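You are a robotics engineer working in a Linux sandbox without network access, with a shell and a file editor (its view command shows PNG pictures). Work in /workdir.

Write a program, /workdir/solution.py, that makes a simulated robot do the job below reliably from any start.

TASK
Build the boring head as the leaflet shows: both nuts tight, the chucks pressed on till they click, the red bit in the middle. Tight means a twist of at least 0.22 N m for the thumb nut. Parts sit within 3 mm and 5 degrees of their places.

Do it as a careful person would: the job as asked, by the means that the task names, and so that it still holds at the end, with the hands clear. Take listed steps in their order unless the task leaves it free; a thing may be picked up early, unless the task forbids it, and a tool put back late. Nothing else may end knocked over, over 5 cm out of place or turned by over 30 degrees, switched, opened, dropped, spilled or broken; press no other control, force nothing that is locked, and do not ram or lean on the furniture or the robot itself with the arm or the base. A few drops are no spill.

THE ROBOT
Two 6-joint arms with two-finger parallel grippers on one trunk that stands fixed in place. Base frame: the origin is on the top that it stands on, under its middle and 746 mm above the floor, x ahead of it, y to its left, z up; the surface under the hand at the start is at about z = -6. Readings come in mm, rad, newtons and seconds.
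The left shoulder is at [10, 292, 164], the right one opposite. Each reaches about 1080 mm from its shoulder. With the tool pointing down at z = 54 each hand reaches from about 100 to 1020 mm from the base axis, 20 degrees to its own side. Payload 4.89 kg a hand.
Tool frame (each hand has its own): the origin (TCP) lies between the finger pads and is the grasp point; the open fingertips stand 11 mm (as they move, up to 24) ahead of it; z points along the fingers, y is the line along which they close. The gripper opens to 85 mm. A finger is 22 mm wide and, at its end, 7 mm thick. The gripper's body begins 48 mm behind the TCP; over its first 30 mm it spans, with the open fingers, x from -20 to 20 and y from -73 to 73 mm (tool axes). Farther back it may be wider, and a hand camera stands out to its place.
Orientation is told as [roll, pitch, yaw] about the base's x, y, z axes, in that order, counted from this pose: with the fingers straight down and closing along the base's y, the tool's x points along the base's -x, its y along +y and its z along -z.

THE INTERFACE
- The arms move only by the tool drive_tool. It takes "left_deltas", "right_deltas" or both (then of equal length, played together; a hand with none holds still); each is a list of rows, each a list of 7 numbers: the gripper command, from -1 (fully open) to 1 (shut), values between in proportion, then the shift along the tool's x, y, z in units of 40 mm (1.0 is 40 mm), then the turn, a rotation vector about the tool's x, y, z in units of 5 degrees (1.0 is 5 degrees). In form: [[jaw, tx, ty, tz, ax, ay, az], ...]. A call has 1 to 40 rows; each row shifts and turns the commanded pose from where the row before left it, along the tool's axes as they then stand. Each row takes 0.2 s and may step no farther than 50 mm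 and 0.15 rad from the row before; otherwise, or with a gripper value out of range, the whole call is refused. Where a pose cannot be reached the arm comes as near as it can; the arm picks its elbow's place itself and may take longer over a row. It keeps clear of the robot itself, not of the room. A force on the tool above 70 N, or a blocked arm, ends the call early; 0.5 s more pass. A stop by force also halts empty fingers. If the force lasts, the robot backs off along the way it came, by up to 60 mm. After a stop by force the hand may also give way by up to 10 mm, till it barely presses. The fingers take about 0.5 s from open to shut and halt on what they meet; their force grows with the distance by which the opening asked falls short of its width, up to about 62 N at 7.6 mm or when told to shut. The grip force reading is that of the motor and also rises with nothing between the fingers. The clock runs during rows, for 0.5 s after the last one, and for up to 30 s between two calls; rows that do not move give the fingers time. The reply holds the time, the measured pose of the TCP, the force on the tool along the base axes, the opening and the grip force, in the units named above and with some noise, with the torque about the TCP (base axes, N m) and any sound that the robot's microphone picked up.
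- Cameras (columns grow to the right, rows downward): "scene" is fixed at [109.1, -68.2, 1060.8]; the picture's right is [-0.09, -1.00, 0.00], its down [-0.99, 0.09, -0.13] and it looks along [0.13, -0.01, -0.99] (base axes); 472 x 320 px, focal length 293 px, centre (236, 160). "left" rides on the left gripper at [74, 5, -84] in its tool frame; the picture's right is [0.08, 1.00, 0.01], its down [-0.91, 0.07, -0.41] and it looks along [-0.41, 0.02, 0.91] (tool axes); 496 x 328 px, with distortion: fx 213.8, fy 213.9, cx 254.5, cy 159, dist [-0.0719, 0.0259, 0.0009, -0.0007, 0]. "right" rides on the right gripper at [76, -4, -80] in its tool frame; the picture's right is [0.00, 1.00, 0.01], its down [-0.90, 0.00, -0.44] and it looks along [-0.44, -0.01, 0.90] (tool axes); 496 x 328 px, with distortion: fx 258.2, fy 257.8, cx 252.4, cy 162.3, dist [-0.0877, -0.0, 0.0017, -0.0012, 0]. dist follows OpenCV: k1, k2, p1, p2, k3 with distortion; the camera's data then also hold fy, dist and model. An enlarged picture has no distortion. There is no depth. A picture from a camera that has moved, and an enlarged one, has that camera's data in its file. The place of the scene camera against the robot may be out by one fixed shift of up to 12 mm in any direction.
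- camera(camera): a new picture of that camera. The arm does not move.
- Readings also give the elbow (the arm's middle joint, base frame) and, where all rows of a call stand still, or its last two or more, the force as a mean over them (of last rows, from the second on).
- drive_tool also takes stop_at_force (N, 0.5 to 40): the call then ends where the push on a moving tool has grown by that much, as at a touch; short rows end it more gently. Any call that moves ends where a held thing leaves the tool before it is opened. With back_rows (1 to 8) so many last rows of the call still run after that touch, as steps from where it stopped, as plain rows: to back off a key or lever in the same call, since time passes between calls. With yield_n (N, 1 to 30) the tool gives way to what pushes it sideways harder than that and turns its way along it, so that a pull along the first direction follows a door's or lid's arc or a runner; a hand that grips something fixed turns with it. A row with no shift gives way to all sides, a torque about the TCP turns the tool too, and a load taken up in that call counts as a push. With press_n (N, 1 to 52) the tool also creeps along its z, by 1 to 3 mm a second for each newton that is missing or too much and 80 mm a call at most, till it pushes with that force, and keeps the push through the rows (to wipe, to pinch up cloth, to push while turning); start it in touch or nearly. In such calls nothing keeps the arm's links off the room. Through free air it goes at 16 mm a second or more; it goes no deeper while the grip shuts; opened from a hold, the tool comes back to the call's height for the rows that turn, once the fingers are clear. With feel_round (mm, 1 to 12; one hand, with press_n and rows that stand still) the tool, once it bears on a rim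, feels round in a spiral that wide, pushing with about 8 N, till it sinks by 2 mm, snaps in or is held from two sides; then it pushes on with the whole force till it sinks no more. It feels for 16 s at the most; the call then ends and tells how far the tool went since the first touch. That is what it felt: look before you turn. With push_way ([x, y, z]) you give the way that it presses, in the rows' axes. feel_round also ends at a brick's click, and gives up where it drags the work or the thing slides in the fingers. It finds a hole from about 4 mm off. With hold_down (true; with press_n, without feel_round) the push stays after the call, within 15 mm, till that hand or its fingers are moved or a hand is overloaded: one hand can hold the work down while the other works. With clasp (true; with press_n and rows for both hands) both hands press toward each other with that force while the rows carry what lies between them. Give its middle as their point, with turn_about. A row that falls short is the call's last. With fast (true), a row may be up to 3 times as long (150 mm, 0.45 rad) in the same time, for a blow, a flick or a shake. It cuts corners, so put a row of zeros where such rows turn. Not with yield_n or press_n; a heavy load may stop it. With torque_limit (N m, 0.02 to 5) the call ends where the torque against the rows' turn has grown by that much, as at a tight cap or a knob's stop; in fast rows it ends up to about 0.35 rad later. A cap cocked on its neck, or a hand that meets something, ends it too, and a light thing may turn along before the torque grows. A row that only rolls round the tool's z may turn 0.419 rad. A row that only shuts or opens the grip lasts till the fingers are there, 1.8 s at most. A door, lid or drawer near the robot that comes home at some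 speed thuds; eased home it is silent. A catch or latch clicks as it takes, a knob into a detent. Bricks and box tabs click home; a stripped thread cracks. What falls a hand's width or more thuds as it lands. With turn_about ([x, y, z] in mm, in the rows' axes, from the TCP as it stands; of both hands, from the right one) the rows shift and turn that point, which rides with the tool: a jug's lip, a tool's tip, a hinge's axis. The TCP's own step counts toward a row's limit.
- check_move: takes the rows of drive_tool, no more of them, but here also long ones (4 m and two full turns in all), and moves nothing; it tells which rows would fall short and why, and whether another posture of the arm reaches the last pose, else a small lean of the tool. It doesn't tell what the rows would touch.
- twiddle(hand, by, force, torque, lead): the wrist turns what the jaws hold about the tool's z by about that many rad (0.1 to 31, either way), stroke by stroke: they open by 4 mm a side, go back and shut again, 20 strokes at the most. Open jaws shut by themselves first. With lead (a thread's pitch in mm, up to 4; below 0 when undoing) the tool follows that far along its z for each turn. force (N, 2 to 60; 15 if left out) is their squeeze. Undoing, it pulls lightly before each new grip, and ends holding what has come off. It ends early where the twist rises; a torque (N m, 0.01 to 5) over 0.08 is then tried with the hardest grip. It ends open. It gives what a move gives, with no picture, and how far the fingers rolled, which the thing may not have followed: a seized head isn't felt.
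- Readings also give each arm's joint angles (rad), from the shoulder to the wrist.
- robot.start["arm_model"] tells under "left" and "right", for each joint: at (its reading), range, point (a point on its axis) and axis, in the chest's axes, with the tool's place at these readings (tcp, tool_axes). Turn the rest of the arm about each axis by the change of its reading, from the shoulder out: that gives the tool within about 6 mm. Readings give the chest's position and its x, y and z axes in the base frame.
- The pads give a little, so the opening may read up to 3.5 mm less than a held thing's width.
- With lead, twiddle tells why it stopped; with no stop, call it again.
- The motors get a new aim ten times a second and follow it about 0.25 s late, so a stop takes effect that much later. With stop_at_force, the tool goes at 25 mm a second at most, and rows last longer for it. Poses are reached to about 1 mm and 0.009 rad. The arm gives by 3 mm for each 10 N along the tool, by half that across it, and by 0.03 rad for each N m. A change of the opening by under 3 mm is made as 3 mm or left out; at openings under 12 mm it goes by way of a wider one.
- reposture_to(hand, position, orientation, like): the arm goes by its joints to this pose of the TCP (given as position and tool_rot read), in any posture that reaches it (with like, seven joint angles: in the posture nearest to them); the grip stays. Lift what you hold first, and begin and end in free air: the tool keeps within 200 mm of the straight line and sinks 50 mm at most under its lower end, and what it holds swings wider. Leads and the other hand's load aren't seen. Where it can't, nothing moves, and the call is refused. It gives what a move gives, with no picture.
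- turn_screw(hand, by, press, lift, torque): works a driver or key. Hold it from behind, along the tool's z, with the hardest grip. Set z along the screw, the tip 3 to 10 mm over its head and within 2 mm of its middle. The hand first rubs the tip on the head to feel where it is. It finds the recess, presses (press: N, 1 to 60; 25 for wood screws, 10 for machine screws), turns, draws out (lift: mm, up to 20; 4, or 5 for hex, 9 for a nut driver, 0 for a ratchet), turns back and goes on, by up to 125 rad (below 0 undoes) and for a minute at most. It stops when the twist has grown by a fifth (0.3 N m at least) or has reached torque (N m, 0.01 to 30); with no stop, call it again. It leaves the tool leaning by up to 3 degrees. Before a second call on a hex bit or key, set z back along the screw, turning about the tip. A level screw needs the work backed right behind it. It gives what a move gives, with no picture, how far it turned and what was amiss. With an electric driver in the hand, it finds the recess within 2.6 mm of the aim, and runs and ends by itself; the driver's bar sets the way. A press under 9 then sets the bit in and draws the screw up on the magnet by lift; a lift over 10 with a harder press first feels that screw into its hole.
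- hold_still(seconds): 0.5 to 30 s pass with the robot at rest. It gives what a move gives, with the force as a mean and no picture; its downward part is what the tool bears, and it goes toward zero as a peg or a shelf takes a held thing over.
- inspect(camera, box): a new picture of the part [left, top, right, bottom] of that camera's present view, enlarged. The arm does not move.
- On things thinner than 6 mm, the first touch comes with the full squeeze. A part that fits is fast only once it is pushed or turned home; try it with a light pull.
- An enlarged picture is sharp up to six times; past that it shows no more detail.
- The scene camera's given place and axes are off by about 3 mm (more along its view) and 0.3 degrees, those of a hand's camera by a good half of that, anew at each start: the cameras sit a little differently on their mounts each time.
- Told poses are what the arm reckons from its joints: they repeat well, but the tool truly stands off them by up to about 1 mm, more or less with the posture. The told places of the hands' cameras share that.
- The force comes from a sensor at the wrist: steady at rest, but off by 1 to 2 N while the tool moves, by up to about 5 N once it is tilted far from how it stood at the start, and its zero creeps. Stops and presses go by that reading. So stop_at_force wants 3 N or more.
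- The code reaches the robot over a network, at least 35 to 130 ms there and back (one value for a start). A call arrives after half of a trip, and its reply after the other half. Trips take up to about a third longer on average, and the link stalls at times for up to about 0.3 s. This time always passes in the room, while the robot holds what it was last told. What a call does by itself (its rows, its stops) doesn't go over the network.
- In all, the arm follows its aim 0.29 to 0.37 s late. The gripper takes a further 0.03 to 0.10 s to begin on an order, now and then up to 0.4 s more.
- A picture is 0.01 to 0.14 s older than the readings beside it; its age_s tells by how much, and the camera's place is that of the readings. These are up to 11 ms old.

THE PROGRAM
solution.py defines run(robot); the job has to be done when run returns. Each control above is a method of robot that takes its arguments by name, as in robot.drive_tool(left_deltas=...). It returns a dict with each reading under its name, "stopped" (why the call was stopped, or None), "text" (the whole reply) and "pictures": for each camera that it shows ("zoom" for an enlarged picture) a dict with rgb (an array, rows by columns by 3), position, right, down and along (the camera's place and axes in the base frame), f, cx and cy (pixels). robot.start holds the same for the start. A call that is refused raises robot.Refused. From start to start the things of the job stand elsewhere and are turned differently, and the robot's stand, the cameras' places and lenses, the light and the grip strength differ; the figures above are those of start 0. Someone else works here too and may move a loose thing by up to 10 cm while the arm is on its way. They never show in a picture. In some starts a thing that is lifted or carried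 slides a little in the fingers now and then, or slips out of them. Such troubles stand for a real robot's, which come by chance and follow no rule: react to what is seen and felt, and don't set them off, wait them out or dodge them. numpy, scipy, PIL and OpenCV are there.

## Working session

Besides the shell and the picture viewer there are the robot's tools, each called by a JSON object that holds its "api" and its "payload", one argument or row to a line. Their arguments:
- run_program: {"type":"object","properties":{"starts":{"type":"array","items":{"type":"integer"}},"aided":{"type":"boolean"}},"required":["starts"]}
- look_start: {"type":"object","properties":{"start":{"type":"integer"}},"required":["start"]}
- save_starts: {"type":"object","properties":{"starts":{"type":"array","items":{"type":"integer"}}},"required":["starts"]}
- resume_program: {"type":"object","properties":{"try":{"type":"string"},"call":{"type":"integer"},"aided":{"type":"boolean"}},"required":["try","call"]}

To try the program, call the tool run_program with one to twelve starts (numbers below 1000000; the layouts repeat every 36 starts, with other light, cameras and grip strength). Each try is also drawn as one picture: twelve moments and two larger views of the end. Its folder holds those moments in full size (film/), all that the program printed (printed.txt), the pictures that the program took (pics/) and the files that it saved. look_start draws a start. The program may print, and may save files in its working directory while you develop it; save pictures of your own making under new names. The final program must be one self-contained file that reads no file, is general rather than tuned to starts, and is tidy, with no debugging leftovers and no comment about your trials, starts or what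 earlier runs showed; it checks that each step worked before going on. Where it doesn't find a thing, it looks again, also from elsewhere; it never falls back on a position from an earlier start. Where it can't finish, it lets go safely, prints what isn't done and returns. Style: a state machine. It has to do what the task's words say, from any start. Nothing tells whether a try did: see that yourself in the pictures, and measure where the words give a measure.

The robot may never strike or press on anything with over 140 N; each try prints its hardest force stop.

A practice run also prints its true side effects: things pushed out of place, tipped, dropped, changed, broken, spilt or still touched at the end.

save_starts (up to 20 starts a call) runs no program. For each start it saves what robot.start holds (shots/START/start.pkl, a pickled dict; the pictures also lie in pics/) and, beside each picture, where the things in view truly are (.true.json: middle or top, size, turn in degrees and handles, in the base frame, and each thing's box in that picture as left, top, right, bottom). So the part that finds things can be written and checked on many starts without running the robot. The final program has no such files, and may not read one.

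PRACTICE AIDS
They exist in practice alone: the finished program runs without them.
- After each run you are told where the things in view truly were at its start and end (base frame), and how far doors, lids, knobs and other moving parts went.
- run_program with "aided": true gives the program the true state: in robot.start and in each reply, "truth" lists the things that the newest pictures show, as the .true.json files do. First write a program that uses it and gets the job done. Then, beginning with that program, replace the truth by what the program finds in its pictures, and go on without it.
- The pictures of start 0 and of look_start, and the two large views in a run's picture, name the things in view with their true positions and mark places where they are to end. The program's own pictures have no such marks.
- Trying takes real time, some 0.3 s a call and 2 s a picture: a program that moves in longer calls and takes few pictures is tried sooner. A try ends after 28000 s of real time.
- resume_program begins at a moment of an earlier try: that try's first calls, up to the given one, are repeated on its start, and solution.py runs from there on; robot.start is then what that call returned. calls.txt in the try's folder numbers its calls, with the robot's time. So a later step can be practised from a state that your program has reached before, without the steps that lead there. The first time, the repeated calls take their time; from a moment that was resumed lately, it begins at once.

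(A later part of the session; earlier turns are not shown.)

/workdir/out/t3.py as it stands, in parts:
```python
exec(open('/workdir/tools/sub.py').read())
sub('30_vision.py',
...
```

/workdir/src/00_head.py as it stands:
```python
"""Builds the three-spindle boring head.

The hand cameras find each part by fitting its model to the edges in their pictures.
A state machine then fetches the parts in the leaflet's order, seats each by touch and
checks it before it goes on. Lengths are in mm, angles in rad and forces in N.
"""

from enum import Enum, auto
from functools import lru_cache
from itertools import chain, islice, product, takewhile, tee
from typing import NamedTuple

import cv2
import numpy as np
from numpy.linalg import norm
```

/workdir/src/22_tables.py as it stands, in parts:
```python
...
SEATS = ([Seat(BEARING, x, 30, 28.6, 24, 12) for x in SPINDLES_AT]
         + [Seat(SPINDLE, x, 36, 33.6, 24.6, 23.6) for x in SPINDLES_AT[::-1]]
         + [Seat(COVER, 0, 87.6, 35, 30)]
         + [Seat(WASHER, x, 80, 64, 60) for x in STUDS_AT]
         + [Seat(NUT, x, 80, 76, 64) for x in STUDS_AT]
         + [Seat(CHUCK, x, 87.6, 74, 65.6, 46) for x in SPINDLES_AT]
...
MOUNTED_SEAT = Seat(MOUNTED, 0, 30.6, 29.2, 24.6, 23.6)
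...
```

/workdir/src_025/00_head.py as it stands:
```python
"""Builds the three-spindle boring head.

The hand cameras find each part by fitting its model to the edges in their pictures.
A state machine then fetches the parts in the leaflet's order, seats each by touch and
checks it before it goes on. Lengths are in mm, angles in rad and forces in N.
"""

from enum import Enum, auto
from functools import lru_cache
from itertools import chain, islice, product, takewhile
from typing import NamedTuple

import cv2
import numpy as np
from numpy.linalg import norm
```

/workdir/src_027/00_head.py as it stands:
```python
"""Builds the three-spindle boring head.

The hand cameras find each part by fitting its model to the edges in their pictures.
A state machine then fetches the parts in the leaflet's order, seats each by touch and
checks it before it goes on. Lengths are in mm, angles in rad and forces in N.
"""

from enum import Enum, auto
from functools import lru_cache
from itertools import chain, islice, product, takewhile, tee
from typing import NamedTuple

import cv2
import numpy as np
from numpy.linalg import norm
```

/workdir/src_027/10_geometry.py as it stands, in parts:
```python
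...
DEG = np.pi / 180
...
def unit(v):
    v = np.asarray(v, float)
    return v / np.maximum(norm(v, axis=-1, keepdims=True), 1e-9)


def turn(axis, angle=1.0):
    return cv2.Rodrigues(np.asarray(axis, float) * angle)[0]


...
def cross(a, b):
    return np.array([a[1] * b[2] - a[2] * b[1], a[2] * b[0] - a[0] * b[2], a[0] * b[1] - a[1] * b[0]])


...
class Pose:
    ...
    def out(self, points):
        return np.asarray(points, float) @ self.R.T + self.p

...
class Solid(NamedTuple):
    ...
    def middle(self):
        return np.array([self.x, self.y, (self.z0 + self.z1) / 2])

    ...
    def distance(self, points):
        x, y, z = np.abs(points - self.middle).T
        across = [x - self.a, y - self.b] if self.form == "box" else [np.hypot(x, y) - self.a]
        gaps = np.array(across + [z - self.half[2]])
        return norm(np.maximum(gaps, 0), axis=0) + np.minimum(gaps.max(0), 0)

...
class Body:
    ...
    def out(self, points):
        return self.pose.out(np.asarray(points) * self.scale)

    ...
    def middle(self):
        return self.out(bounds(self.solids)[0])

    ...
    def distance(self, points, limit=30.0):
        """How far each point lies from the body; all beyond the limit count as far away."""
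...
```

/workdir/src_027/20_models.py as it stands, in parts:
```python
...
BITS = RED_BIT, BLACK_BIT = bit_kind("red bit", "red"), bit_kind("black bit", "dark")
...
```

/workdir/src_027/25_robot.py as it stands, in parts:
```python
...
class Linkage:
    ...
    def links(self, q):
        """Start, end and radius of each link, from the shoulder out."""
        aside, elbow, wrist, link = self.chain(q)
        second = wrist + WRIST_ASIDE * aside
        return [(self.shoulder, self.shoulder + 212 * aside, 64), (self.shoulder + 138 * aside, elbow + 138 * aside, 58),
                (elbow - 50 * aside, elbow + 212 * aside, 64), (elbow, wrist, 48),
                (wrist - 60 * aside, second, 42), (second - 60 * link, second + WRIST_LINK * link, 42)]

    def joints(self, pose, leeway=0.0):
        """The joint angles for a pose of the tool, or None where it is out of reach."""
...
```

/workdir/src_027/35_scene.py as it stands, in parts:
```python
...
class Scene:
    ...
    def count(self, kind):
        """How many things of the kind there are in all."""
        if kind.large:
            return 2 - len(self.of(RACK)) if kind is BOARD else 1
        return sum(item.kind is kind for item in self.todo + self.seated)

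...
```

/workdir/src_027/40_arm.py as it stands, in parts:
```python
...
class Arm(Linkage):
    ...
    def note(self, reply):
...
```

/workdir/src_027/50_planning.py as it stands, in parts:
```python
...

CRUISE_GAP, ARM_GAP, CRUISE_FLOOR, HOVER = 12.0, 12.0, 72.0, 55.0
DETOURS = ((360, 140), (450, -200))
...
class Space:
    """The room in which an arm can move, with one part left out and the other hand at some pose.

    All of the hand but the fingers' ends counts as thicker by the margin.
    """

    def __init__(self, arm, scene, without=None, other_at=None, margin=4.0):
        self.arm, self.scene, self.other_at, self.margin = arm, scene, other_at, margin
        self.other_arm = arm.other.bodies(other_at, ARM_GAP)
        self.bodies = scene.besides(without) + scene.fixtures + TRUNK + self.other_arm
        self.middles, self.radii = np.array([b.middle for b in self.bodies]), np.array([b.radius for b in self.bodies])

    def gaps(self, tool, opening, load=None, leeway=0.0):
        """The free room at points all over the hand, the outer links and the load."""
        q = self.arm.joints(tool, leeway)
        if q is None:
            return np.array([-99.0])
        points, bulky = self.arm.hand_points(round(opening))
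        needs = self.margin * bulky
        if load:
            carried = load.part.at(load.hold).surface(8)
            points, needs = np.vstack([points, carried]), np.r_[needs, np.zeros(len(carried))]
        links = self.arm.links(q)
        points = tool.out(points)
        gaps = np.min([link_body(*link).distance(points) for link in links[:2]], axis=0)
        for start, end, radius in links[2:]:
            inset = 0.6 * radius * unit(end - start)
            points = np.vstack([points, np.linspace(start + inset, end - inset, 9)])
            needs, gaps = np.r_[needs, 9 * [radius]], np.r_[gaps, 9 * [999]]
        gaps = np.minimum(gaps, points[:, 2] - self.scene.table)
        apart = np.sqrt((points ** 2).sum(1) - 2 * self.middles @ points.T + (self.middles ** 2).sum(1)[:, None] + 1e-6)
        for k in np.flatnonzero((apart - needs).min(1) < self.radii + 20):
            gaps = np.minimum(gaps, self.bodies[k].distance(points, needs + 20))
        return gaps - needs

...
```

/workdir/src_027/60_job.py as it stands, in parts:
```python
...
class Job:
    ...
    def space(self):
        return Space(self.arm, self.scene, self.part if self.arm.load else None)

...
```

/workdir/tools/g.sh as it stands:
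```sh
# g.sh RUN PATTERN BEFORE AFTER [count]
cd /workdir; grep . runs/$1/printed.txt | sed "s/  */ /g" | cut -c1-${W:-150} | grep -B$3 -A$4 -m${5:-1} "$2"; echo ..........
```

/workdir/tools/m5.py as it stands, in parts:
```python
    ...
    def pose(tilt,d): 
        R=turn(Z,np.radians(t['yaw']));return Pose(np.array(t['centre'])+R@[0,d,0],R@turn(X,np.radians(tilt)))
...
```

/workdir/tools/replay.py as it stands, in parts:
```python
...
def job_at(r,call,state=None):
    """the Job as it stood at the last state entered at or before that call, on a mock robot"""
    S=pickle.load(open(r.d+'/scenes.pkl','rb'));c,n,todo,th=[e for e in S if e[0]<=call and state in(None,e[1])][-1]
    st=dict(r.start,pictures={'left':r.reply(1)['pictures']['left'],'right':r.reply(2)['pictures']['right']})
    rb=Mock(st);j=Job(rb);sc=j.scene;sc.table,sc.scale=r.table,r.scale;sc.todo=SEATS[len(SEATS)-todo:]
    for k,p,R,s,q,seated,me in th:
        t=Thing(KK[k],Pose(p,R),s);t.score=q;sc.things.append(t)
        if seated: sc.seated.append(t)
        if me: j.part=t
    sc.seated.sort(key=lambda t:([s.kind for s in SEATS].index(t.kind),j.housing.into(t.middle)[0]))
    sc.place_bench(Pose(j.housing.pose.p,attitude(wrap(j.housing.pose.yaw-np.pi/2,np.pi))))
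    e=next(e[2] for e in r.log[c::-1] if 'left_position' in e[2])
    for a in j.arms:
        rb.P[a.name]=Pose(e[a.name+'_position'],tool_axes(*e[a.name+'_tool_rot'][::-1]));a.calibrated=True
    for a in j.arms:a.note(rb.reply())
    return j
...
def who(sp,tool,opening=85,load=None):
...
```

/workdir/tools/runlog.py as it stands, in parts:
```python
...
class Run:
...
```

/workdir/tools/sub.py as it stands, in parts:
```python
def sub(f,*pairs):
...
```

```bash
cd /workdir && W=200 sh tools/g.sh 027_start60 'stands 9.5' 22 36;  W=200 sh tools/g.sh 027_start65 'stands 9.2' 20 12
```

```text
 checked 
442s #296 >EXAMINE r spindle
 plans 16 0.4s 1.5 (10, 30, 0, 0) o24 True
 plans 16 0.4s 1.3 (10, 30, 0, 0) o24 True
 confirm spindle 0.70 [453.3 67.3 27.9] t0 y-4 moved [ 0.6 0.1 -0.3] 
448s #302 >APPROACH r spindle
 plans 16 0.4s 1.1 (10, 30, 0, 0) o24 True
 confirm spindle 0.71 [453.3 67.3 27.9] t0 y-4 moved [ 0. -0. -0.] 
 plans 16 0.4s 1.1 (10, 30, 0, 0) o24 True
 PLAN 1 (10, 30, 0, 0) o24 lean0 skew0
455s #307 >PICK r spindle
 #308 dr stop_5 p[453.2 68. 49.5] F[0 0 0] o23.6 
462s #312 >INSERT r spindle
 #316 dr stop_7 p[ 247.3 -172. 83.5] F[ 0 0 -2] o9.6 TOUCH 
 #317 dr press10 p[ 247.3 -172.1 83.5] F[0 1 8] o9.6 
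 #318 dr stop_10 p[ 247.2 -172.1 83.5] F[ 0 0 -2] o9.6 TOUCH 
 #319 dr press8 feel_3 p[ 247.2 -170.7 83.7] F[ 2 0 -3] o9.6 SANK [': [-0.1, 1.8, 0.2]']
 #320 dr press10 p[ 247.5 -171.1 83.4] F[0 0 8] o9.6 
 #321 dr stop_10 p[ 247.2 -171.2 83.4] F[ 0 0 -3] o9.6 TOUCH 
 #322 dr press8 feel_5 p[ 249. -170.9 83.6] F[-1 0 -3] o9.6 SANK [': [2.1, -0.1, 0.4]']
 #323 dr press10 p[ 248.7 -170.9 83.1] F[ 0 -1 7] o9.6 
 #324 dr stop_10 p[ 248.6 -170.9 83.1] F[ 0 0 -3] o9.6 TOUCH 
INSERT: the spindle stands 9.5 mm over its seat
502s #324 >RECOVER r spindle
504s #326 >INSERT r spindle
 #330 dr stop_7 p[ 247.3 -172.6 89.9] F[ 0 0 -3] o9.6 TOUCH 
 #331 dr press10 p[ 247.6 -172.2 89.6] F[ 1 -1 8] o9.6 
 #332 dr stop_10 p[ 247.5 -172.3 89.6] F[ 1 0 -2] o9.6 TOUCH 
 #333 dr press8 feel_3 p[ 248.7 -173.7 89.5] F[ 1 1 -3] o9.6 SANK [': [1.2, -1.5, 0.3]']
 #334 dr press10 p[ 248.2 -173.4 89.3] F[1 0 7] o9.6 
 #335 dr stop_10 p[ 248. -173.4 89.3] F[ 0 0 -3] o9.6 TOUCH 
 #336 dr press8 feel_5 p[ 249.8 -171.9 89.7] F[ 0 0 -3] o9.6 SANK [': [1.7, 1.7, 0.4]']
 #337 dr press10 p[ 249.7 -172.2 88.9] F[ 0 -3 7] o9.6 
 #338 dr stop_10 p[ 249.6 -172.2 88.9] F[ 0 0 -3] o9.6 TOUCH 
INSERT: the spindle stands 15.3 mm over its seat
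541s #338 >RECOVER r spindle
543s #340 >LAY_DOWN r spindle
 #343 dr stop_4 p[ 153.1 -107.8 65.5] F[ 0 0 -3] o9.6 TOUCH 
551s #346 >EXAMINE r spindle
 plans 16 0.4s 1.7 (10, 30, 0, 0) o24 True
 plans 16 0.4s 1.2 (10, 30, 0, 0) o24 True
 confirm spindle 0.71 [ 153.2 -108.4 31. ] t0 y19 moved [ 0.3 -0.1 -12.8] 
556s #352 >APPROACH r spindle
 plans 16 0.4s 1.1 (10, 30, 0, 0) o24 True
 confirm spindle 0.71 [ 153.1 -108.4 31.3] t0 y19 moved [-0.1 -0. 0.3] 
 plans 16 0.4s 1.1 (10, 30, 0, 0) o24 True
 PLAN 1 (10, 30, 0, 0) o24 lean0 skew0
562s #357 >PICK r spindle
 #358 dr stop_5 p[ 153.6 -108. 53.8] F[0 0 0] o23.9 
569s #362 >INSERT r spindle
 #366 dr stop_7 p[ 247.2 -171.9 78.1] F[ 0 0 -2] o9.6 TOUCH 
 #367 dr press22 p[ 247.5 -171.5 77.8] F[ 0 1 18] o9.6 
 foot-home spindle [1. 0.8 3.2]
582s #369 >FASTEN r spindle
 #373 dr stop_4 p[ 246.9 -173.3 70.1] F[0 0 0] o23.6 TOUCH 
 #375 dr press52 p[ 246.9 -173.9 67.7] F[ 0 1 52] o9.9 
 touch +0.37
597s #377 >CHECK r spindle
 fit check spindle 0.73 [ 246.8 -172.7 51.2] t0 y8 moved [ 0.2 0.4 -0.8]
..........
 plans 21 0.4s 5.1 (10, 38, 15, 4) o24 True
 plans 11 0.4s 4.6 (10, 38, 15, 4) o24 True
 confirm spindle 0.76 [226. 465.9 31.5] t0 y-7 moved [-0.1 0.6 0.2] 
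421s #272 >APPROACH l spindle
 plans 21 0.5s 4.2 (10, 38, 15, 4) o24 True
 confirm spindle 0.76 [226. 466.1 31.5] t0 y-7 moved [-0.1 0.1 0. ] 
 plans 21 0.5s 4.1 (10, 38, 15, 4) o24 True
 PLAN 4 (10, 38, 15, 4) o24 lean15 skew0
430s #277 >PICK l spindle
 #278 dr stop_5 p[231. 467.1 57.1] F[ 1 -1 0] o24.1 
437s #282 >INSERT l spindle
 #286 dr stop_7 p[283.6 33. 94.5] F[ 1 -1 -2] o9.2 TOUCH 
 #287 dr press10 p[284. 32.7 92.2] F[-1 1 8] o9.2 
 #288 dr stop_10 p[284.1 32.7 90.3] F[ 1 0 -2] o9.2 TOUCH 
 #289 dr press8 feel_3 p[281.6 32.7 90.3] F[ 1 -1 -3] o9.2 SANK [': [-2.3, -0.1, 0.2]']
 #290 dr press10 p[283.7 33.3 89.7] F[ 1 -2 7] o9.2 ['left hand out of reach, approached as far as the arm can: row 5 (row 5: joint 6 at its end (1 is at the shoulder); short by 0.0 mm and 0.017 rad)'
 #291 dr stop_10 p[283.5 33.8 89.7] F[ 2 -2 -3] o9.2 TOUCH 
 #292 dr press8 feel_5 p[284.6 34.8 89.5] F[-7 -7 6] o9.2 ['left hand out of reach, approached as far as the arm can: row 8, 9, 10, 12 (row 8: joint 6 at its end (1 is at the shoulder); short by 0.0 m
 #293 dr press10 p[284.6 34.8 89.5] F[-7 -7 6] o9.2 ['left hand out of reach, approached as far as the arm can: row 1 (row 1: joint 6 at its end (1 is at the shoulder); short by 0.0 mm and 0.0 rad)']
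 #294 dr stop_10 p[284.4 35.1 89.6] F[-2 -4 -2] o9.2 TOUCH 
INSERT: the spindle stands 9.2 mm over its seat
483s #294 >RECOVER l spindle
485s #296 >INSERT l spindle
 #300 dr stop_7 p[283.6 33.3 89.4] F[ 1 0 -3] o9.2 TOUCH 
 #301 dr press10 p[283.9 32.8 89.2] F[-1 2 8] o9.2 
 #302 dr stop_10 p[283.8 32.9 89.2] F[ 0 0 -3] o9.2 TOUCH 
 #303 dr press8 feel_3 p[285.2 33.8 89.2] F[ 1 0 -3] o9.2 SANK [': [1.8, 1.0, 0.0]']
 #304 dr press10 p[284.9 32.9 88.3] F[ 1 -1 10] o9.2 
 #305 dr stop_10 p[284.9 33. 88.3] F[ 1 -1 -3] o9.2 TOUCH 
 #306 dr press22 p[285.6 32.1 88.4] F[ 1 0 18] o9.2 
 foot-home spindle [0.5 0.5 8.3]
517s #308 >FASTEN l spindle
 #312 dr stop_4 p[281.2 37. 72.7] F[ 0 -1 1] o24.4 TOUCH 
..........
```

```bash
cd /workdir && export OMP_NUM_THREADS=1 OPENBLAS_NUM_THREADS=1; cat > /tmp/t.py <<'EOF'
exec(open('/workdir/tools/replay.py').read())
SEATS.append(MOUNTED_SEAT)
r=Run('027_start90');j=job_at(r,715);a=j.arm=j.arms[1]
a.note(r.log[716][2]);print(r.log[716][2]['text'])
print(a.q,a.pose.p,a.pose.z)
sp=j.space()
for s,e,rad in a.links(a.q):
    P=np.linspace(s,e,40)
    d=[(round(b.distance(P,300).min()-rad),getattr(getattr(b,'kind',0),'name',k-len(sp.bodies))) for k,b in enumerate(sp.bodies)]
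    print(s.round(),e.round(),rad,sorted(d,key=lambda x:x[0])[:4])
print(who(sp,a.pose,33))
for t in j.scene.things: print(t.kind.name,t.middle.round(),round(t.score,2))
EOF
python3 /tmp/t.py; ls runs/027_start90/film; grep -c . runs/027_start90/calls.txt; grep -l "leant" runs/*/printed.txt
```

```text
time_s: 1446.2
left_position: [382.1, 517.5, 403.1]
left_tool_rot: [-0.002, 0.0, 0.293]
left_ft_force: [0.3, -0.5, -0.5]
left_ft_torque: [0.08, 0.0, 0.01]
left_opening: 85.2
left_grip_force: 0.1
left_joint angles: [-0.705, -0.417, 0.0, 1.751, 1.332, 1.571, -0.41]
left_elbow: [-66.9, 303.0, 552.8]
right_position: [425.7, -134.3, 53.2]
right_tool_rot: [-0.009, 0.824, -3.084]
right_ft_force: [-2.2, -0.3, 1.2]
right_ft_torque: [-0.01, -0.17, -0.08]
right_opening: 32.8
right_grip_force: 0.2
right_joint angles: [0.552, 0.489, 0.0, 2.571, 3.824, 1.918, -2.793]
right_elbow: [227.0, -309.1, 538.8]
right joints allow a turn about the tool's z of: [5.76, -0.175]
the right forearm leant on something, up to 68 N
chest position: [0.1, 0.0, 163.8]
chest axes: [[1.0, 0.0, 0.0], [0.0, 1.0, 0.0], [0.0, 0.0, 1.0]]
hardest press of base, trunk or arm so far: 66 N
stops so far: 1
stopped in row 12 (right hand): the arm was blocked (forearm on something outside); the commanded pose is now the measured one
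[ 0.55  0.49  2.57  3.82  1.92 -2.79] [ 425.7 -134.3   53.2] [ 0.73  0.05 -0.68]
[  60. -420.  164.] [ -51. -239.  164.] 64 [(-126, -9), (91, -13), (139, 'chuck'), (139, 'red bit')]
[ -12. -302.  164.] [ 158. -198.  539.] 58 [(18, -9), (159, 'chuck'), (193, -13), (193, -10)]
[ 256. -358.  539.] [ 119. -135.  539.] 64 [(179, -10), (194, -5), (200, -13), (220, -6)]
[ 230. -315.  539.] [ 257. -299.  148.] 48 [(33, 'black bit'), (35, 'black bit'), (54, 'red bit'), (87, 'rack')]
[ 289. -350.  148.] [ 187. -185.  148.] 42 [(37, 'black bit'), (40, 'black bit'), (53, 'red bit'), (85, 'nut')]
[ 150. -207.  107.] [ 248. -147.  218.] 42 [(84, 'rack'), (84, 'nut'), (85, 'black bit'), (90, 'chuck')]
(21, 'chuck', 'hand')
housing [271.   6.  35.] 1.0
leaflet [594.  -3. 117.] 0.7
board [386. 255.   4.] 0.82
cover [271.   6.  40.] 1.0
rack [ 254. -268.    7.] 1.0
spindle [261. -34.  51.] 1.0
spindle [271.   6.  51.] 1.0
bearing [261. -34.  24.] 1.0
nut [294.  93.  68.] 1.0
nut [249. -82.  68.] 1.0
chuck [ 443. -132.    4.] 0.71
chuck [  74. -146.    3.] 0.69
chuck [261. -34.  85.] 1.0
washer [249. -82.  57.] 1.0
washer [294.  93.  57.] 1.0
black bit [ 240. -320.   34.] 0.71
black bit [ 250. -280.   34.] 0.7
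red bit [ 230. -358.   34.] 0.67
bearing [271.   6.  24.] 1.0
bearing [265. -29.  38.] 0.43
spindle in its bearing [281.  45.  51.] 1.0
00_0s.png
01_68s.png
02_118s.png
03_200s.png
04_293s.png
05_454s.png
06_622s.png
07_1046s.png
08_1251s.png
09_1475s.png
10_1832s.png
11_2089s.png
1035
runs/013_start12/printed.txt
runs/020_start12/printed.txt
runs/027_start90/printed.txt
```

View /workdir/runs/027_start90/film.png

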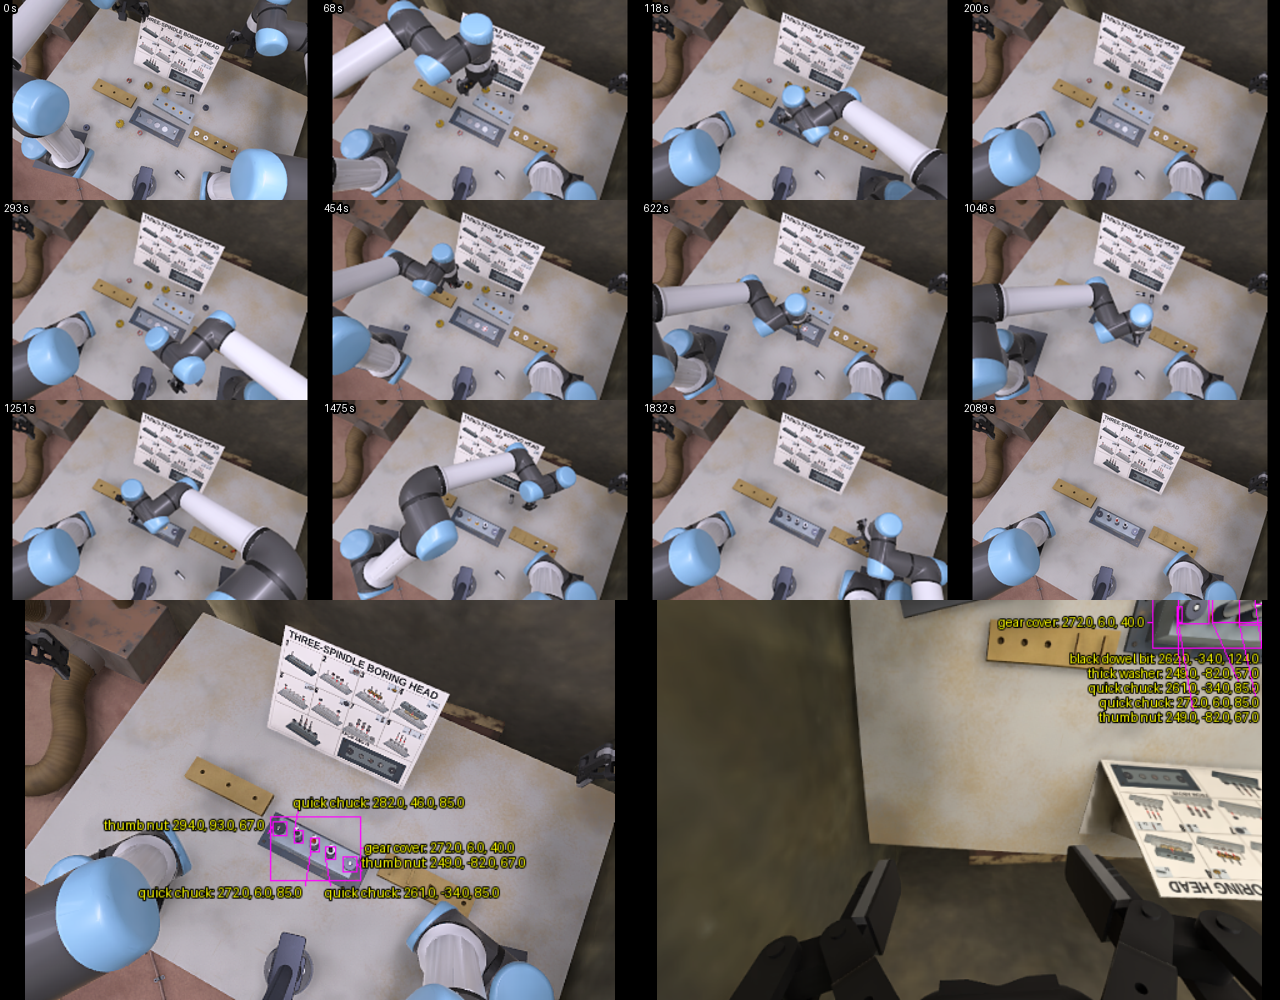

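```bash
cd /workdir && export OMP_NUM_THREADS=1 OPENBLAS_NUM_THREADS=1; cat > /tmp/t.py <<'EOF'
exec(open('/workdir/tools/replay.py').read())
SEATS.append(MOUNTED_SEAT)
r=Run('027_start90');j=job_at(r,715);a=j.arm=j.arms[1]
a.note(r.log[715][2]);P=a.pose;print(r.log[715][2]['time_s'],r.log[716][2]['time_s'])
sp=j.space()
for i,row in enumerate(r.log[716][1]['right_deltas']):
    row=np.array(row);P=P*Pose(row[1:4]*40,turn(row[4:],5*DEG))
    L=a.links(a.joints(P))
    tips=np.array([t.out([0,0,70]) for t in j.scene.things if t.kind in BITS])
    w=L[3][1];ax=unit(L[4][1]-L[4][0]);fo=unit(L[3][1]-L[3][0])
    print(i+1,P.p,who(sp,P,33),[(np.array([(t-w)@ax,(t-w)@fo,(t-w)@cross(ax,fo)]).round()) for t in tips])
EOF
python3 /tmp/t.py; W=250 sh tools/g.sh 020_start12 'leant' 3 1 1;  W=250 sh tools/g.sh 027_start35 'no way to park' 14 10
```

```text
1442.5 1446.2
1 [ 424.71 -132.62   71.94] (55, 'self/table', 'hand') [array([-11.,  92.,  43.]), array([18., 97., 14.]), array([-37.,  88.,  71.])]
2 [ 424.71 -132.64   67.99] (51, 'self/table', 'hand') [array([-11.,  89.,  41.]), array([18., 94., 11.]), array([-37.,  85.,  69.])]
3 [ 424.72 -132.67   64.03] (47, 'self/table', 'hand') [array([-11.,  86.,  39.]), array([18., 90.,  9.]), array([-37.,  82.,  67.])]
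4 [ 424.72 -132.69   60.08] (43, 'self/table', 'hand') [array([-11.,  83.,  37.]), array([18., 86.,  7.]), array([-37.,  79.,  65.])]
5 [ 424.73 -132.71   56.12] (24, 'chuck', 'hand') [array([-11.,  79.,  35.]), array([18., 82.,  5.]), array([-37.,  77.,  63.])]
6 [ 424.74 -132.73   52.17] (20, 'chuck', 'hand') [array([-11.,  76.,  33.]), array([18., 79.,  4.]), array([-37.,  74.,  62.])]
7 [ 424.74 -132.76   48.21] (17, 'chuck', 'hand') [array([-11.,  73.,  32.]), array([18., 75.,  2.]), array([-37.,  71.,  60.])]
8 [ 424.75 -132.78   44.26] (14, 'chuck', 'hand') [array([-11.,  69.,  30.]), array([18., 71.,  1.]), array([-37.,  68.,  59.])]
9 [ 424.75 -132.8    40.3 ] (11, 'chuck', 'hand') [array([-11.,  66.,  29.]), array([18., 67., -1.]), array([-37.,  65.,  58.])]
10 [ 424.76 -132.82   36.35] (9, 'chuck', 'hand') [array([-11.,  62.,  28.]), array([18., 63., -2.]), array([-37.,  62.,  56.])]
11 [ 424.77 -132.85   32.39] (8, 'chuck', 'hand') [array([-11.,  59.,  27.]), array([18., 59., -3.]), array([-37.,  59.,  55.])]
12 [ 424.77 -132.87   28.44] (7, 'chuck', 'hand') [array([-11.,  55.,  26.]), array([18., 55., -4.]), array([-37.,  55.,  55.])]
13 [ 424.78 -132.89   24.48] (7, 'chuck', 'hand') [array([-11.,  52.,  25.]), array([18., 51., -4.]), array([-37.,  52.,  54.])]
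14 [ 424.78 -132.91   20.53] (3, 'self/table', 'hand') [array([-11.,  48.,  25.]), array([18., 47., -5.]), array([-37.,  49.,  53.])]
1539s #623 >PICK r chuck
 plans 54 8.2s 35.6 (18, 30, 90, 7) o33 False
 #626 dr stop_5 p[ 118.5 -138.6 19.3] F[0 0 0] o33.3 
 #629 dr p[ 118.3 -137. 88. ] F[ 1 0 -2] o19.0 ['the right forearm leant on something, up to 61 N', 'hardest press of base, trunk or arm so far: 61 N']
1563s #629 >LAY_DOWN r chuck
..........
 PLAN 42 (46, 23, 90, 7) o58 lean15 skew0
2060s #877 >PICK l chuck
 #878 dr stop_5 p[ 210.4 -408.9 17.2] F[0 0 1] o58.8 
PICK: the fingers shut to 0.0 mm, which is not the chuck's width
2065s #879 >RECOVER l chuck
 x 4 left hand would fall short: row 4 (row 4: the arm would meet the other arm; short by 20.0 mm and 0.0 rad; no clear posture reaches the last pose from 
 x 4 left hand would fall short: row 4 (row 4: the arm would meet the other arm; short by 21.0 mm and 0.0 rad; no clear posture reaches the last pose from 
2068s #884 >EXAMINE l chuck
 plans 16 3.5s 40.5 (46, 23, 90, 7) o58 False
 plans 33 4.0s 53.4 (21, 12, 135, 1) o34 False
 x 35 left hand would fall short: row 1, 2, 3, 4, 5, 6, 7, 8, 9, 10, 11, 12, 13, 14, 15, 16, 17, 18, 19, 20, 21, 22, 23, 24, 25, 26, 27, 28, 29, 30, 31, 32,
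 x 12 right hand would fall short: row 10 (row 10: the arm would meet the other arm; short by 15.0 mm and 0.052 rad; no clear posture reaches the last pose 
 x 28 right hand would fall short: row 26, 27 (row 26: the arm would meet the other arm; short by 7.0 mm and 0.017 rad; no clear posture reaches the last po
 x 35 left hand would fall short: row 1, 2, 3, 4, 5, 6, 7, 8, 9, 10, 11, 12, 13, 14, 15, 16, 17, 18, 19, 20, 21, 22, 23, 24, 25, 26, 27, 28, 29, 30, 31, 32,
EXAMINE: there is no way to park the left arm
2068s #888 >RECOVER r chuck
2083s #889 >EXAMINE r chuck
 plans 62 10.3s 40.5 (46, 23, 90, 7) o58 False
 plans 33 3.9s 53.4 (21, 12, 135, 1) o34 False
 x 30 left hand would fall short: row 2, 3, 4, 5, 6, 7, 8, 22, 25, 28 (row 2: the arm would meet the other arm; short by 2.0 mm and 0.105 rad; another postu
 confirm chuck 0.00 [ 211.7 -408.4 1.1] t93 y69 moved [0. 0. 0.] 
DOUBT: chuck 0.00 [ 211.7 -408.4 1.1] t93 y69
2111s #896 >SEARCH l chuck
 found black bit 0.62 [ 289.9 -531.2 29.4] t0 y-0; chuck 0.53 [250.9 -70.1 6.8] t93 y177 LACKS ['chuck']
2141s #906 >SEARCH r chuck
..........
```

```bash
cd /workdir && export OMP_NUM_THREADS=1 OPENBLAS_NUM_THREADS=1; sed -i 's/^KK\[.stand.\]=BOARD/KK["stand"]=BOARD;ORDER=[s.kind for s in SEATS+[MOUNTED_SEAT]]/; s/\[s.kind for s in SEATS\].index(t.kind)/ORDER.index(t.kind)/' tools/replay.py; cat > /tmp/t.py <<'EOF'
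exec(open('/workdir/tools/replay.py').read())
for d in sorted(glob.glob('runs/02[357]_*'))[int(sys.argv[1])::2]:
    r=Run(d.split('/')[1]);out=[]
    for i,(n,k,e) in enumerate(r.log):
        if n!='drive_tool' or i<110: continue
        h='left' if 'left_deltas' in k else 'right';a=r.arms[h];a.note(e);L=a.links(a.q)
        if min(min(s[2],t[2]) for s,t,_ in L[3:])>r.table+260: continue
        try: j=job_at(r,i)
        except Exception: continue
        g=min((round(min(b.distance(np.linspace(s,t,12),200).min()-rad,999)),b.kind.name,n) for n,(s,t,rad) in enumerate(L) if n>3 for b in j.scene.things)
        z=min(min(s[2],t[2])-rad for s,t,rad in L[4:])-r.table
        if g[0]<32 or z<32: out.append((i,g,round(z)))
    print(d,out,flush=True)
EOF
(python3 /tmp/t.py 0 > /tmp/a.txt 2>&1 & python3 /tmp/t.py 1 > /tmp/b.txt 2>&1; wait); cat /tmp/a.txt /tmp/b.txt | grep -v '\[\]' | cut -c1-400
```

```text
runs/025_start30 [(290, (18, 'leaflet', 5), 179), (291, (19, 'leaflet', 5), 180)]
runs/027_start34 [(623, (17, 'nut', 4), 42), (624, (17, 'nut', 4), 42)]
runs/027_start35 [(529, (-14, 'leaflet', 4), 172), (530, (-13, 'leaflet', 4), 173)]
runs/027_start60 [(632, (31, 'nut', 5), 85)]
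runs/027_start66 [(303, (18, 'leaflet', 5), 179), (304, (18, 'leaflet', 5), 179)]
```

```bash
cd /workdir && cat > /tmp/e.py <<'EOF'
exec(open('/workdir/tools/sub.py').read())
sub('50_planning.py',
"CRUISE_GAP, ARM_GAP, CRUISE_FLOOR, HOVER = 12.0, 12.0, 72.0, 55.0",
"CRUISE_GAP, ARM_GAP, LINK_GAP, CRUISE_FLOOR, HOVER = 12.0, 12.0, 24.0, 72.0, 55.0",
"""    All of the hand but the fingers' ends counts as thicker by the margin.
""",
"""    All of the hand but the fingers' ends counts as thicker by the margin,
    and the links keep an extra gap to the table and the things on it.
""",
("        gaps = np.minimum(gaps, points[:, 2] - self.scene.table)", "        return gaps - needs"),
"""        extra = LINK_GAP * (needs > self.margin)
        gaps = np.minimum(gaps, points[:, 2] - self.scene.table - extra)
        apart = np.sqrt((points ** 2).sum(1) - 2 * self.middles @ points.T + (self.middles ** 2).sum(1)[:, None] + 1e-6)
        for body in compress(self.bodies, (apart - needs - extra).min(1) < self.radii + 20):
            gaps = np.minimum(gaps, body.distance(points, needs + extra + 20) - extra * isinstance(body, Thing))
""")
sub('00_head.py', "import chain, islice", "import chain, compress, islice")
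EOF
python3 /tmp/e.py; sh tools/build.sh; grep -n "SEARCH\|found\|DOUBT\|slipped\|is seated" runs/027_start35/printed.txt | cut -c1-170 | head -120
```

```text
1926 solution.py
16:   found housing 1.00 [ 263.7 -172.3   29.7] t0 y86; leaflet 0.58 [ 577.1 -115.3  122.9] t60 y174; board 0.78 [331.5  93.3   0.9] t0 y86; cover 0.70 [ 394.5 -135.6    
18:149s #95 >SEARCH r 
41:The bearing at -38 mm is seated.
63:The bearing at +0 mm is seated.
99:The bearing at +38 mm is seated.
122:The spindle at +38 mm is seated.
145:The spindle at +0 mm is seated.
160:INSERT: the spindle has slipped from the fingers
166:DOUBT:  spindle 0.00 [423.1 -21.3  21.5] t0 y-44
167:572s #330 >SEARCH r spindle
168:   found spindle 0.43 [485.8 105.9   6.5] t113 y-121 LACKS ['spindle']
169:576s #336 >SEARCH r spindle
170:   found spindle 0.45 [485.2 107.1   6.4] t113 y-119 LACKS ['spindle']
171:598s #342 >SEARCH r spindle
172:   found spindle 0.47 [486.2 106.8   6.5] t113 y-122 LACKS ['spindle']
173:615s #348 >SEARCH r spindle
175:DOUBT:  spindle 0.53 [484.2 106.5   7.4] t113 y-117
176:639s #356 >SEARCH r spindle
177:   found  LACKS ['spindle']
178:643s #362 >SEARCH r spindle
179:   found  LACKS ['spindle']
180:662s #368 >SEARCH r spindle
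181:   found  LACKS ['spindle']
182:679s #374 >SEARCH r spindle
183:   found  LACKS ['spindle']
184:696s #380 >SEARCH r spindle
185:   found  LACKS ['spindle']
186:716s #386 >SEARCH r spindle
187:   found  LACKS ['spindle']
188:733s #392 >SEARCH r spindle
189:   found  LACKS ['spindle']
190:747s #398 >SEARCH r spindle
191:   found  LACKS ['spindle']
192:769s #404 >SEARCH r spindle
193:   found  LACKS ['spindle']
194:786s #410 >SEARCH r spindle
195:   found  LACKS ['spindle']
196:802s #416 >SEARCH r spindle
197:   found  LACKS ['spindle']
198:815s #422 >SEARCH r spindle
199:   found  LACKS ['spindle']
200:830s #428 >SEARCH r spindle
201:   found  LACKS ['spindle']
202:848s #434 >SEARCH r spindle
203:   found  LACKS ['spindle']
204:862s #440 >SEARCH r spindle
205:   found  LACKS ['spindle']
206:878s #446 >SEARCH r spindle
207:   found  LACKS ['spindle']
208:894s #452 >SEARCH r spindle
209:   found  LACKS ['spindle']
210:910s #458 >SEARCH r spindle
211:   found  LACKS ['spindle']
212:932s #464 >SEARCH r spindle
213:   found  LACKS ['spindle']
214:959s #472 >SEARCH l spindle
215:969s #474 >SEARCH r spindle
216:   found  LACKS ['spindle']
217:977s #480 >SEARCH r spindle
218:   found  LACKS ['spindle']
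219:990s #487 >SEARCH r spindle
220:   found  LACKS ['spindle']
221:1002s #495 >SEARCH l spindle
222:   found black bit 0.62 [ 295.2 -453.8   29.8] t0 y-0; red bit 0.59 [ 293.  -492.    29.8] t0 y0 LACKS ['spindle']
223:1016s #503 >SEARCH r spindle
224:1036s #507 >SEARCH r spindle
225:1036s #507 >SEARCH r spindle
260:The spindle at -38 mm is seated.
279:The cover at +0 mm is seated.
298:The washer at -84 mm is seated.
317:The washer at +84 mm is seated.
341:The nut at -84 mm is seated.
365:The nut at +84 mm is seated.
411:The chuck at -38 mm is seated.
457:The chuck at +0 mm is seated.
497:DOUBT:  chuck 0.00 [ 211.7 -408.4    1.1] t93 y69
498:2111s #896 >SEARCH l chuck
499:   found black bit 0.62 [ 289.9 -531.2   29.4] t0 y-0; chuck 0.53 [250.9 -70.1   6.8] t93 y177 LACKS ['chuck']
500:2141s #906 >SEARCH r chuck
502:DOUBT:  chuck 0.00 [250.9 -70.1   6.8] t93 y177
503:2158s #914 >SEARCH r chuck
504:   found black bit 0.66 [ 290.8 -533.8   29.4] t0 y-0; black bit 0.65 [ 295.8 -456.8   29.4] t0 y-0; red bit 0.64 [ 293.5 -495.3   29.4] t0 y0; chuck 0.62 [ 205.2 -48
531:INSERT: the chuck has slipped from the fingers
537:DOUBT:  chuck 0.00 [ 408.9 -443.7   13.5] t0 y34
538:2288s #972 >SEARCH l chuck
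539:   found chuck 0.41 [ 295.8 -277.6    6.9] t93 y-95 LACKS ['chuck']
540:2304s #981 >SEARCH r chuck
541:   found chuck 0.69 [ 402.2 -491.    12.8] t0 y-0 LACKS []
562:The chuck at +38 mm is seated.
582:The black bit at -38 mm is seated.
601:The red bit at +0 mm is seated.
621:The black bit at +38 mm is seated.
```

```bash
cd /workdir && sed -n '173,175p;225,260p' runs/027_start35/printed.txt | cut -c1-170; grep -n "SEARCH\|found\|DOUBT\|slipped\|is seated\|PEER\|find_bearing" runs/027_start90/printed.txt | grep -v "found  LACKS\|>SEARCH" | cut -c1-170 | head -40; W=170 sh tools/g.sh 027_start63 'bearing has slipped' 2 60
```

```text
615s #348 >SEARCH r spindle
   confirm spindle 0.53 [484.2 106.5   7.4] t113 y-117 moved [-2.  -0.3  0.9] 
DOUBT:  spindle 0.53 [484.2 106.5   7.4] t113 y-117
1036s #507 >SEARCH r spindle
   confirm spindle 0.56 [483.8 106.5   7.2] t114 y-129 moved [-0.4 -0.  -0.3] 
1054s #517 >EXAMINE r spindle
   plans 44 1.6s 36.5 (10, 44, 75, 2) o24 False
   plans 47 2.2s 36.4 (10, 44, 75, 2) o24 False
   confirm spindle 0.56 [484.1 106.4   7.2] t114 y-129 moved [ 0.3 -0.1  0. ] 
1065s #523 >APPROACH r spindle
   plans 47 2.4s 36.4 (10, 44, 75, 2) o24 False
   confirm spindle 0.55 [484.2 106.4   7.2] t114 y-129 moved [ 0.1 -0.   0. ] 
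   plans 47 2.4s 36.0 (10, 44, 75, 2) o24 False
   PLAN 36 (10, 44, 75, 2) o24 lean39 skew0
1078s #528 >PICK r spindle
  #529 dr stop_5 p[494.9 128.4  18.5] F[4 0 0] o23.2  
1086s #533 >LAY_DOWN r spindle
  #536 dr stop_4 p[218.3  16.1  44.7] F[ 0  1 -3] o9.2 TOUCH 
1100s #539 >EXAMINE r spindle
   plans 16 0.6s 1.6 (10, 30, 0, 0) o24 True
   plans 16 0.5s 1.5 (10, 30, 0, 0) o24 True
   confirm spindle 0.58 [225.5  14.7  18.2] t37 y-27 moved [1.5 0.9 0.3] 
1108s #545 >APPROACH r spindle
   plans 16 0.6s 1.6 (10, 30, 0, 0) o24 True
   confirm spindle 0.59 [225.5  14.6  18.2] t37 y-27 moved [-0.  -0.1  0. ] 
   plans 16 0.5s 1.1 (10, 30, 0, 0) o24 True
   PLAN 1 (10, 30, 0, 0) o24 lean37 skew0
1118s #550 >PICK r spindle
  #551 dr stop_5 p[237.3   6.6  36. ] F[0 1 0] o23.6  
1126s #555 >INSERT r spindle
  #559 dr stop_7 p[ 261.1 -211.1   69.2] F[-1  1 -2] o9.2 TOUCH 
   foot-home spindle [0.1 0.  1.2]
1137s #561 >FASTEN r spindle
  #565 dr stop_4 p[ 261.1 -210.8   60.8] F[-3  0  9] o23.6 TOUCH 
  #567 dr press52 p[ 261.1 -210.7   60.9] F[ 1  2 50] o9.6  
   touch -0.04
1155s #569 >CHECK r spindle
   fit check spindle 0.70 [ 261.4 -210.3   46.9] t0 y-24 moved [0.3 0.1 1.8]
The spindle at -38 mm is seated.
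15:   found housing 1.00 [271.2   5.6  34.7] t0 y76; leaflet 0.70 [594.5  -2.9 116.5] t60 y166; board 0.82 [385.5 255.    3.9] t0 y76; cover 0.82 [368.3 -53.3   9.1] t0 y
22:   found black bit 0.67 [ 251.1 -279.8   34. ] t0 y0; black bit 0.67 [ 241.1 -319.7   34. ] t0 y-0 LACKS ['bearing']
32:   found black bit 0.71 [ 240.3 -319.8   34. ] t0 y0; black bit 0.70 [ 250.4 -279.8   34. ] t0 y-0; red bit 0.66 [ 230.4 -360.1   34. ] t0 y-0 LACKS ['bearing']
35:   found bearing 0.82 [471.  202.8  -0.6] t0 y0 LACKS ['bearing']
49:   found red bit 0.67 [ 230.5 -357.7   34. ] t0 y-0 LACKS ['bearing']
82:The bearing at -41 mm is seated.
101:DOUBT:  bearing 0.00 [471.6 202.4  -0.3] t0 y-0
103:   found bearing 0.86 [428.7 166.3  -1.1] t0 y0 LACKS ['bearing']
109:   found bearing 0.43 [264.7 -28.9  37.7] t90 y85 LACKS ['bearing']
132:The bearing at +0 mm is seated.
135:479s #360 >PEER l spindle
136:   fit find_bearing_on spindle 0.69 [461.4   6.8  26.7] t0 y7 moved [0.1 0.1 0.4]
137:   fit find_bearing_on bearing's wall 0.27 [461.2   6.8   0.5] t0 y7 moved [-0.2 -0.   0.1]
139:486s #368 >PEER l spindle
140:   fit find_bearing_on spindle 0.64 [461.5  96.1  27.6] t0 y13 moved [ 0.2  0.1 -0.1]
141:   fit find_bearing_on bearing's wall 0.48 [461.5  96.2   0.7] t0 y13 moved [ 0.   0.2 -0.7]
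154:PICK: the spindle in its bearing has slipped from the fingers
176:The spindle in its bearing at +41 mm is seated.
199:The spindle at +0 mm is seated.
222:The spindle at -41 mm is seated.
242:The cover at +0 mm is seated.
261:The washer at -90 mm is seated.
280:The washer at +90 mm is seated.
304:The nut at -90 mm is seated.
336:The nut at +90 mm is seated.
372:The chuck at -41 mm is seated.
456:PICK: the chuck has slipped from the fingers
538:The chuck at +0 mm is seated.
571:The chuck at +41 mm is seated.
605:The black bit at -41 mm is seated.
628:INSERT: the red bit has slipped from the fingers
639:DOUBT:  red bit 0.00 [ 368.5 -279.5   29.1] t20 y-30
644:   found red bit 0.53 [ 415.9 -262.8   -1.1] t91 y-143 LACKS ['red bit']
703:The red bit at +0 mm is seated.
736:The black bit at +41 mm is seated.
211s #145 >INSERT r bearing
 #147 dr p[213.4 115.8 91.2] F[0 0 0] o0.0 the held thing left the tool 
INSERT: the bearing has slipped from the fingers
213s #147 >RECOVER r bearing
216s #150 >EXAMINE r bearing
 plans 16 0.6s 6.8 (26, 7.6, 0, 0) o42 True
 plans 16 0.6s 5.6 (26, 7.6, 0, 0) o42 True
 confirm bearing 0.00 [214.3 114.5 23.4] t0 y-38 moved [0. 0. 0.] 
DOUBT: bearing 0.00 [214.3 114.5 23.4] t0 y-38
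238s #159 >SEARCH l bearing
 found bearing 0.65 [164.2 180.9 3.8] t0 y0 LACKS []
242s #165 >EXAMINE l bearing
 plans 0 1.5s
 plans 0 3.0s
 confirm bearing 0.81 [162.3 181. 5.4] t0 y0 moved [-1.9 0.1 1.7] 
258s #171 >APPROACH l bearing
 plans 0 1.2s
APPROACH: the left hand has no way to take the bearing
258s #171 >RECOVER l bearing
262s #174 >EXAMINE l bearing
 plans 0 1.3s
 plans 0 2.5s
 confirm bearing 0.84 [162. 181. 5.3] t0 y0 moved [-0.3 0. -0.1] 
285s #182 >APPROACH r bearing
 plans 0 2.7s
APPROACH: the right hand has no way to take the bearing
285s #182 >RECOVER r bearing
291s #185 >EXAMINE r bearing
 plans 15 0.3s 2.0 (26, 5, 0, 0) o42 True
 plans 4 0.5s 17.4 (26, 4.5, 15, 0) o42 False
 confirm bearing 0.84 [420.8 476.7 -2.7] t0 y-0 moved [-0.9 0.8 0.2] 
310s #193 >APPROACH l bearing
 plans 16 0.3s 1.1 (26, 5, 0, 0) o42 True
 confirm bearing 0.85 [420.8 476.8 -2.7] t0 y0 moved [0. 0.1 0. ] 
 plans 16 0.3s 1.1 (26, 5, 0, 0) o42 True
 PLAN 1 (26, 5, 0, 0) o42 lean0 skew0
314s #198 >PICK l bearing
 #199 dr stop_5 p[420.5 476.6 18.9] F[0 0 1] o42.0 
322s #203 >INSERT l bearing
 #207 dr stop_7 p[214.5 114.2 46.4] F[0 0 2] o27.2 TOUCH 
 #208 dr press22 p[214.6 114.2 46.3] F[ 0 -1 24] o27.2 
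 foot-home bearing [ 0.3 -0.1 1.7]
337s #210 >FASTEN l bearing
 #214 dr stop_4 p[214.3 114.6 53. ] F[0 0 2] o0.0 TOUCH 
 #216 dr press52 p[214.4 114.5 52.8] F[-1 2 52] o0.0 
 touch -0.18
349s #218 >CHECK l bearing
 fit check bearing 0.81 [214.2 114.7 23.1] t0 y-9 moved [-0.1 0.2 0.3]
The bearing at +0 mm is seated.
 checked 
351s #221 >EXAMINE l spindle
 plans 37 0.9s 14.2 (10, 38, 15, 4) o25 False
 plans 82 2.8s 11.5 (10, 30, 0, 0) o25 False
 confirm spindle 0.74 [158.7 233.1 32.5] t0 y19 moved [ 0.4 -0.6 -0. ] 
361s #227 >APPROACH l spindle
 plans 28 0.9s 14.4 (10, 38, 15, 4) o25 False
 confirm spindle 0.73 [158.4 232.9 33. ] t0 y19 moved [-0.3 -0.2 0.5] 
 plans 34 0.9s 14.1 (10, 38, 15, 4) o25 False
 PLAN 14 (10, 38, 15, 4) o25 lean15 skew0
374s #232 >PICK l spindle
 #233 dr stop_5 p[162.3 229.6 58.3] F[1 0 1] o24.4 
381s #237 >LAY_DOWN l spindle
 #240 dr stop_4 p[326.7 81.2 49.9] F[1 0 1] o10.4 TOUCH 
..........
```

```bash
cd /workdir && cat > tools/verify.py <<'EOF'
# per run: snaps heard for each chuck, torque verdicts for each nut, odd sounds
import sys,glob,re
for d in sorted(glob.glob(f'/workdir/runs/{sys.argv[1]}_*')):
    t=open(d+'/printed.txt').read();parts=re.split(r'The (.*?) at (\S+) mm is seated\.',t);out=[]
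    for i in range(0,len(parts)-1,3):
        s,k=parts[i],parts[i+1]
        if k=='chuck': out.append('C'+str(s[s.rfind('>INSERT'):].count('heard: snap')))
        if k=='nut': out.append('N'+str(s.count('rose to the torque')))
        if k.startswith('bearing') or k.startswith('spindle'): out.append(k[0]+str(s.count('heard: snap')))
    print(d[14:],' '.join(out),set(re.findall(r'heard: (?!snap)\w+',t)))
EOF
python3 tools/verify.py 02[57]; grep -h " tw " runs/027_start33/printed.txt | cut -c1-330
```

```text
025_start20 b0 b0 b0 s0 s0 s0 N2 N2 C1 C1 C1 set()
025_start21 b0 b0 b0 s0 s0 s0 N2 N2 C1 C1 C1 set()
025_start22 b0 b0 b0 s0 s0 s0 N2 N2 C1 C1 C1 set()
025_start23 b0 b0 b0 s0 s0 s0 N2 N2 C1 C1 C1 set()
025_start24 b0 b0 b0 s0 s0 s0 N2 N2 C1 C1 C1 set()
025_start25 b0 b0 b0 s0 s0 s0 N2 N2 C1 C1 C1 set()
025_start26 b0 b0 b0 s0 s0 s0 N2 N2 C1 C1 C1 set()
025_start27 b0 b0 b0 s0 s0 s0 N2 N2 C1 C1 C1 set()
025_start28 b0 b0 b0 s0 s0 s0 N2 N2 C1 C1 C1 {'heard: thud'}
025_start29 b0 b0 b0 s0 s0 s0 N2 N2 C1 C1 C1 set()
025_start30 b0 b0 b0 s0 s0 s0 N2 set()
025_start31 b0 b0 b0 s0 s0 s0 N2 N2 C1 C1 C1 set()
027_start32 b0 b0 b0 s0 s0 s0 N2 N2 C1 C1 C1 set()
027_start33 b0 b0 b0 s0 s0 s0 N2 N2 C1 C1 C1 set()
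027_start34 b0 b0 b0 s0 s0 s0 N2 N2 C1 C1 C1 {'heard: thud'}
027_start35 b0 b0 b0 s0 s0 s0 N2 N2 C1 C1 C1 {'heard: thud'}
027_start57 b0 b0 b0 s0 s0 s0 N2 N2 C1 C1 C1 set()
027_start60 b0 b0 b0 s0 s0 s0 N2 N2 C1 C1 C1 set()
027_start63 b0 b0 b0 s0 s0 s0 N2 N2 C1 C1 C1 set()
027_start64 b0 b0 b0 s0 s0 s0 N2 N2 C1 C1 C1 set()
027_start65 b0 b0 b0 s0 s0 s0 N2 N2 C1 C1 C1 {'heard: thud'}
027_start66 b0 b0 b0 s0 s0 s0 N2 N2 C1 C1 C1 set()
027_start79 b0 b0 b0 s0 s0 s0 N2 N2 C1 C1 C1 set()
027_start90 b0 b0 s0 s0 s0 N2 N2 C1 C1 C1 {'heard: thud'}
  #493 tw  p[276.7   2.4  91. ] F[0 0 0] o42.9  ['fingers rolled: 18.151', 'strokes: 7']
  #494 tw  p[276.1   2.6  88.4] F[0 0 0] o43.5 the twist at the wrist rose to the torque asked for ['fingers rolled: 14.765', 'strokes: 7']
  #495 tw  p[276.    2.7  88.4] F[0 0 0] o43.2 the twist at the wrist rose to the torque asked for ['fingers rolled: 0.0', 'strokes: 2']
  #529 tw  p[273.4 176.2  92. ] F[0 0 1] o42.4  ['fingers rolled: 19.897', 'strokes: 7']
  #530 tw  p[273.8 176.3  89.2] F[ 0 -1  0] o42.9 the twist at the wrist rose to the torque asked for ['fingers rolled: 12.968', 'strokes: 7']
  #531 tw  p[273.7 176.1  89. ] F[ 0 -1  1] o42.1 the twist at the wrist rose to the torque asked for ['fingers rolled: 0.14', 'strokes: 2']
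```

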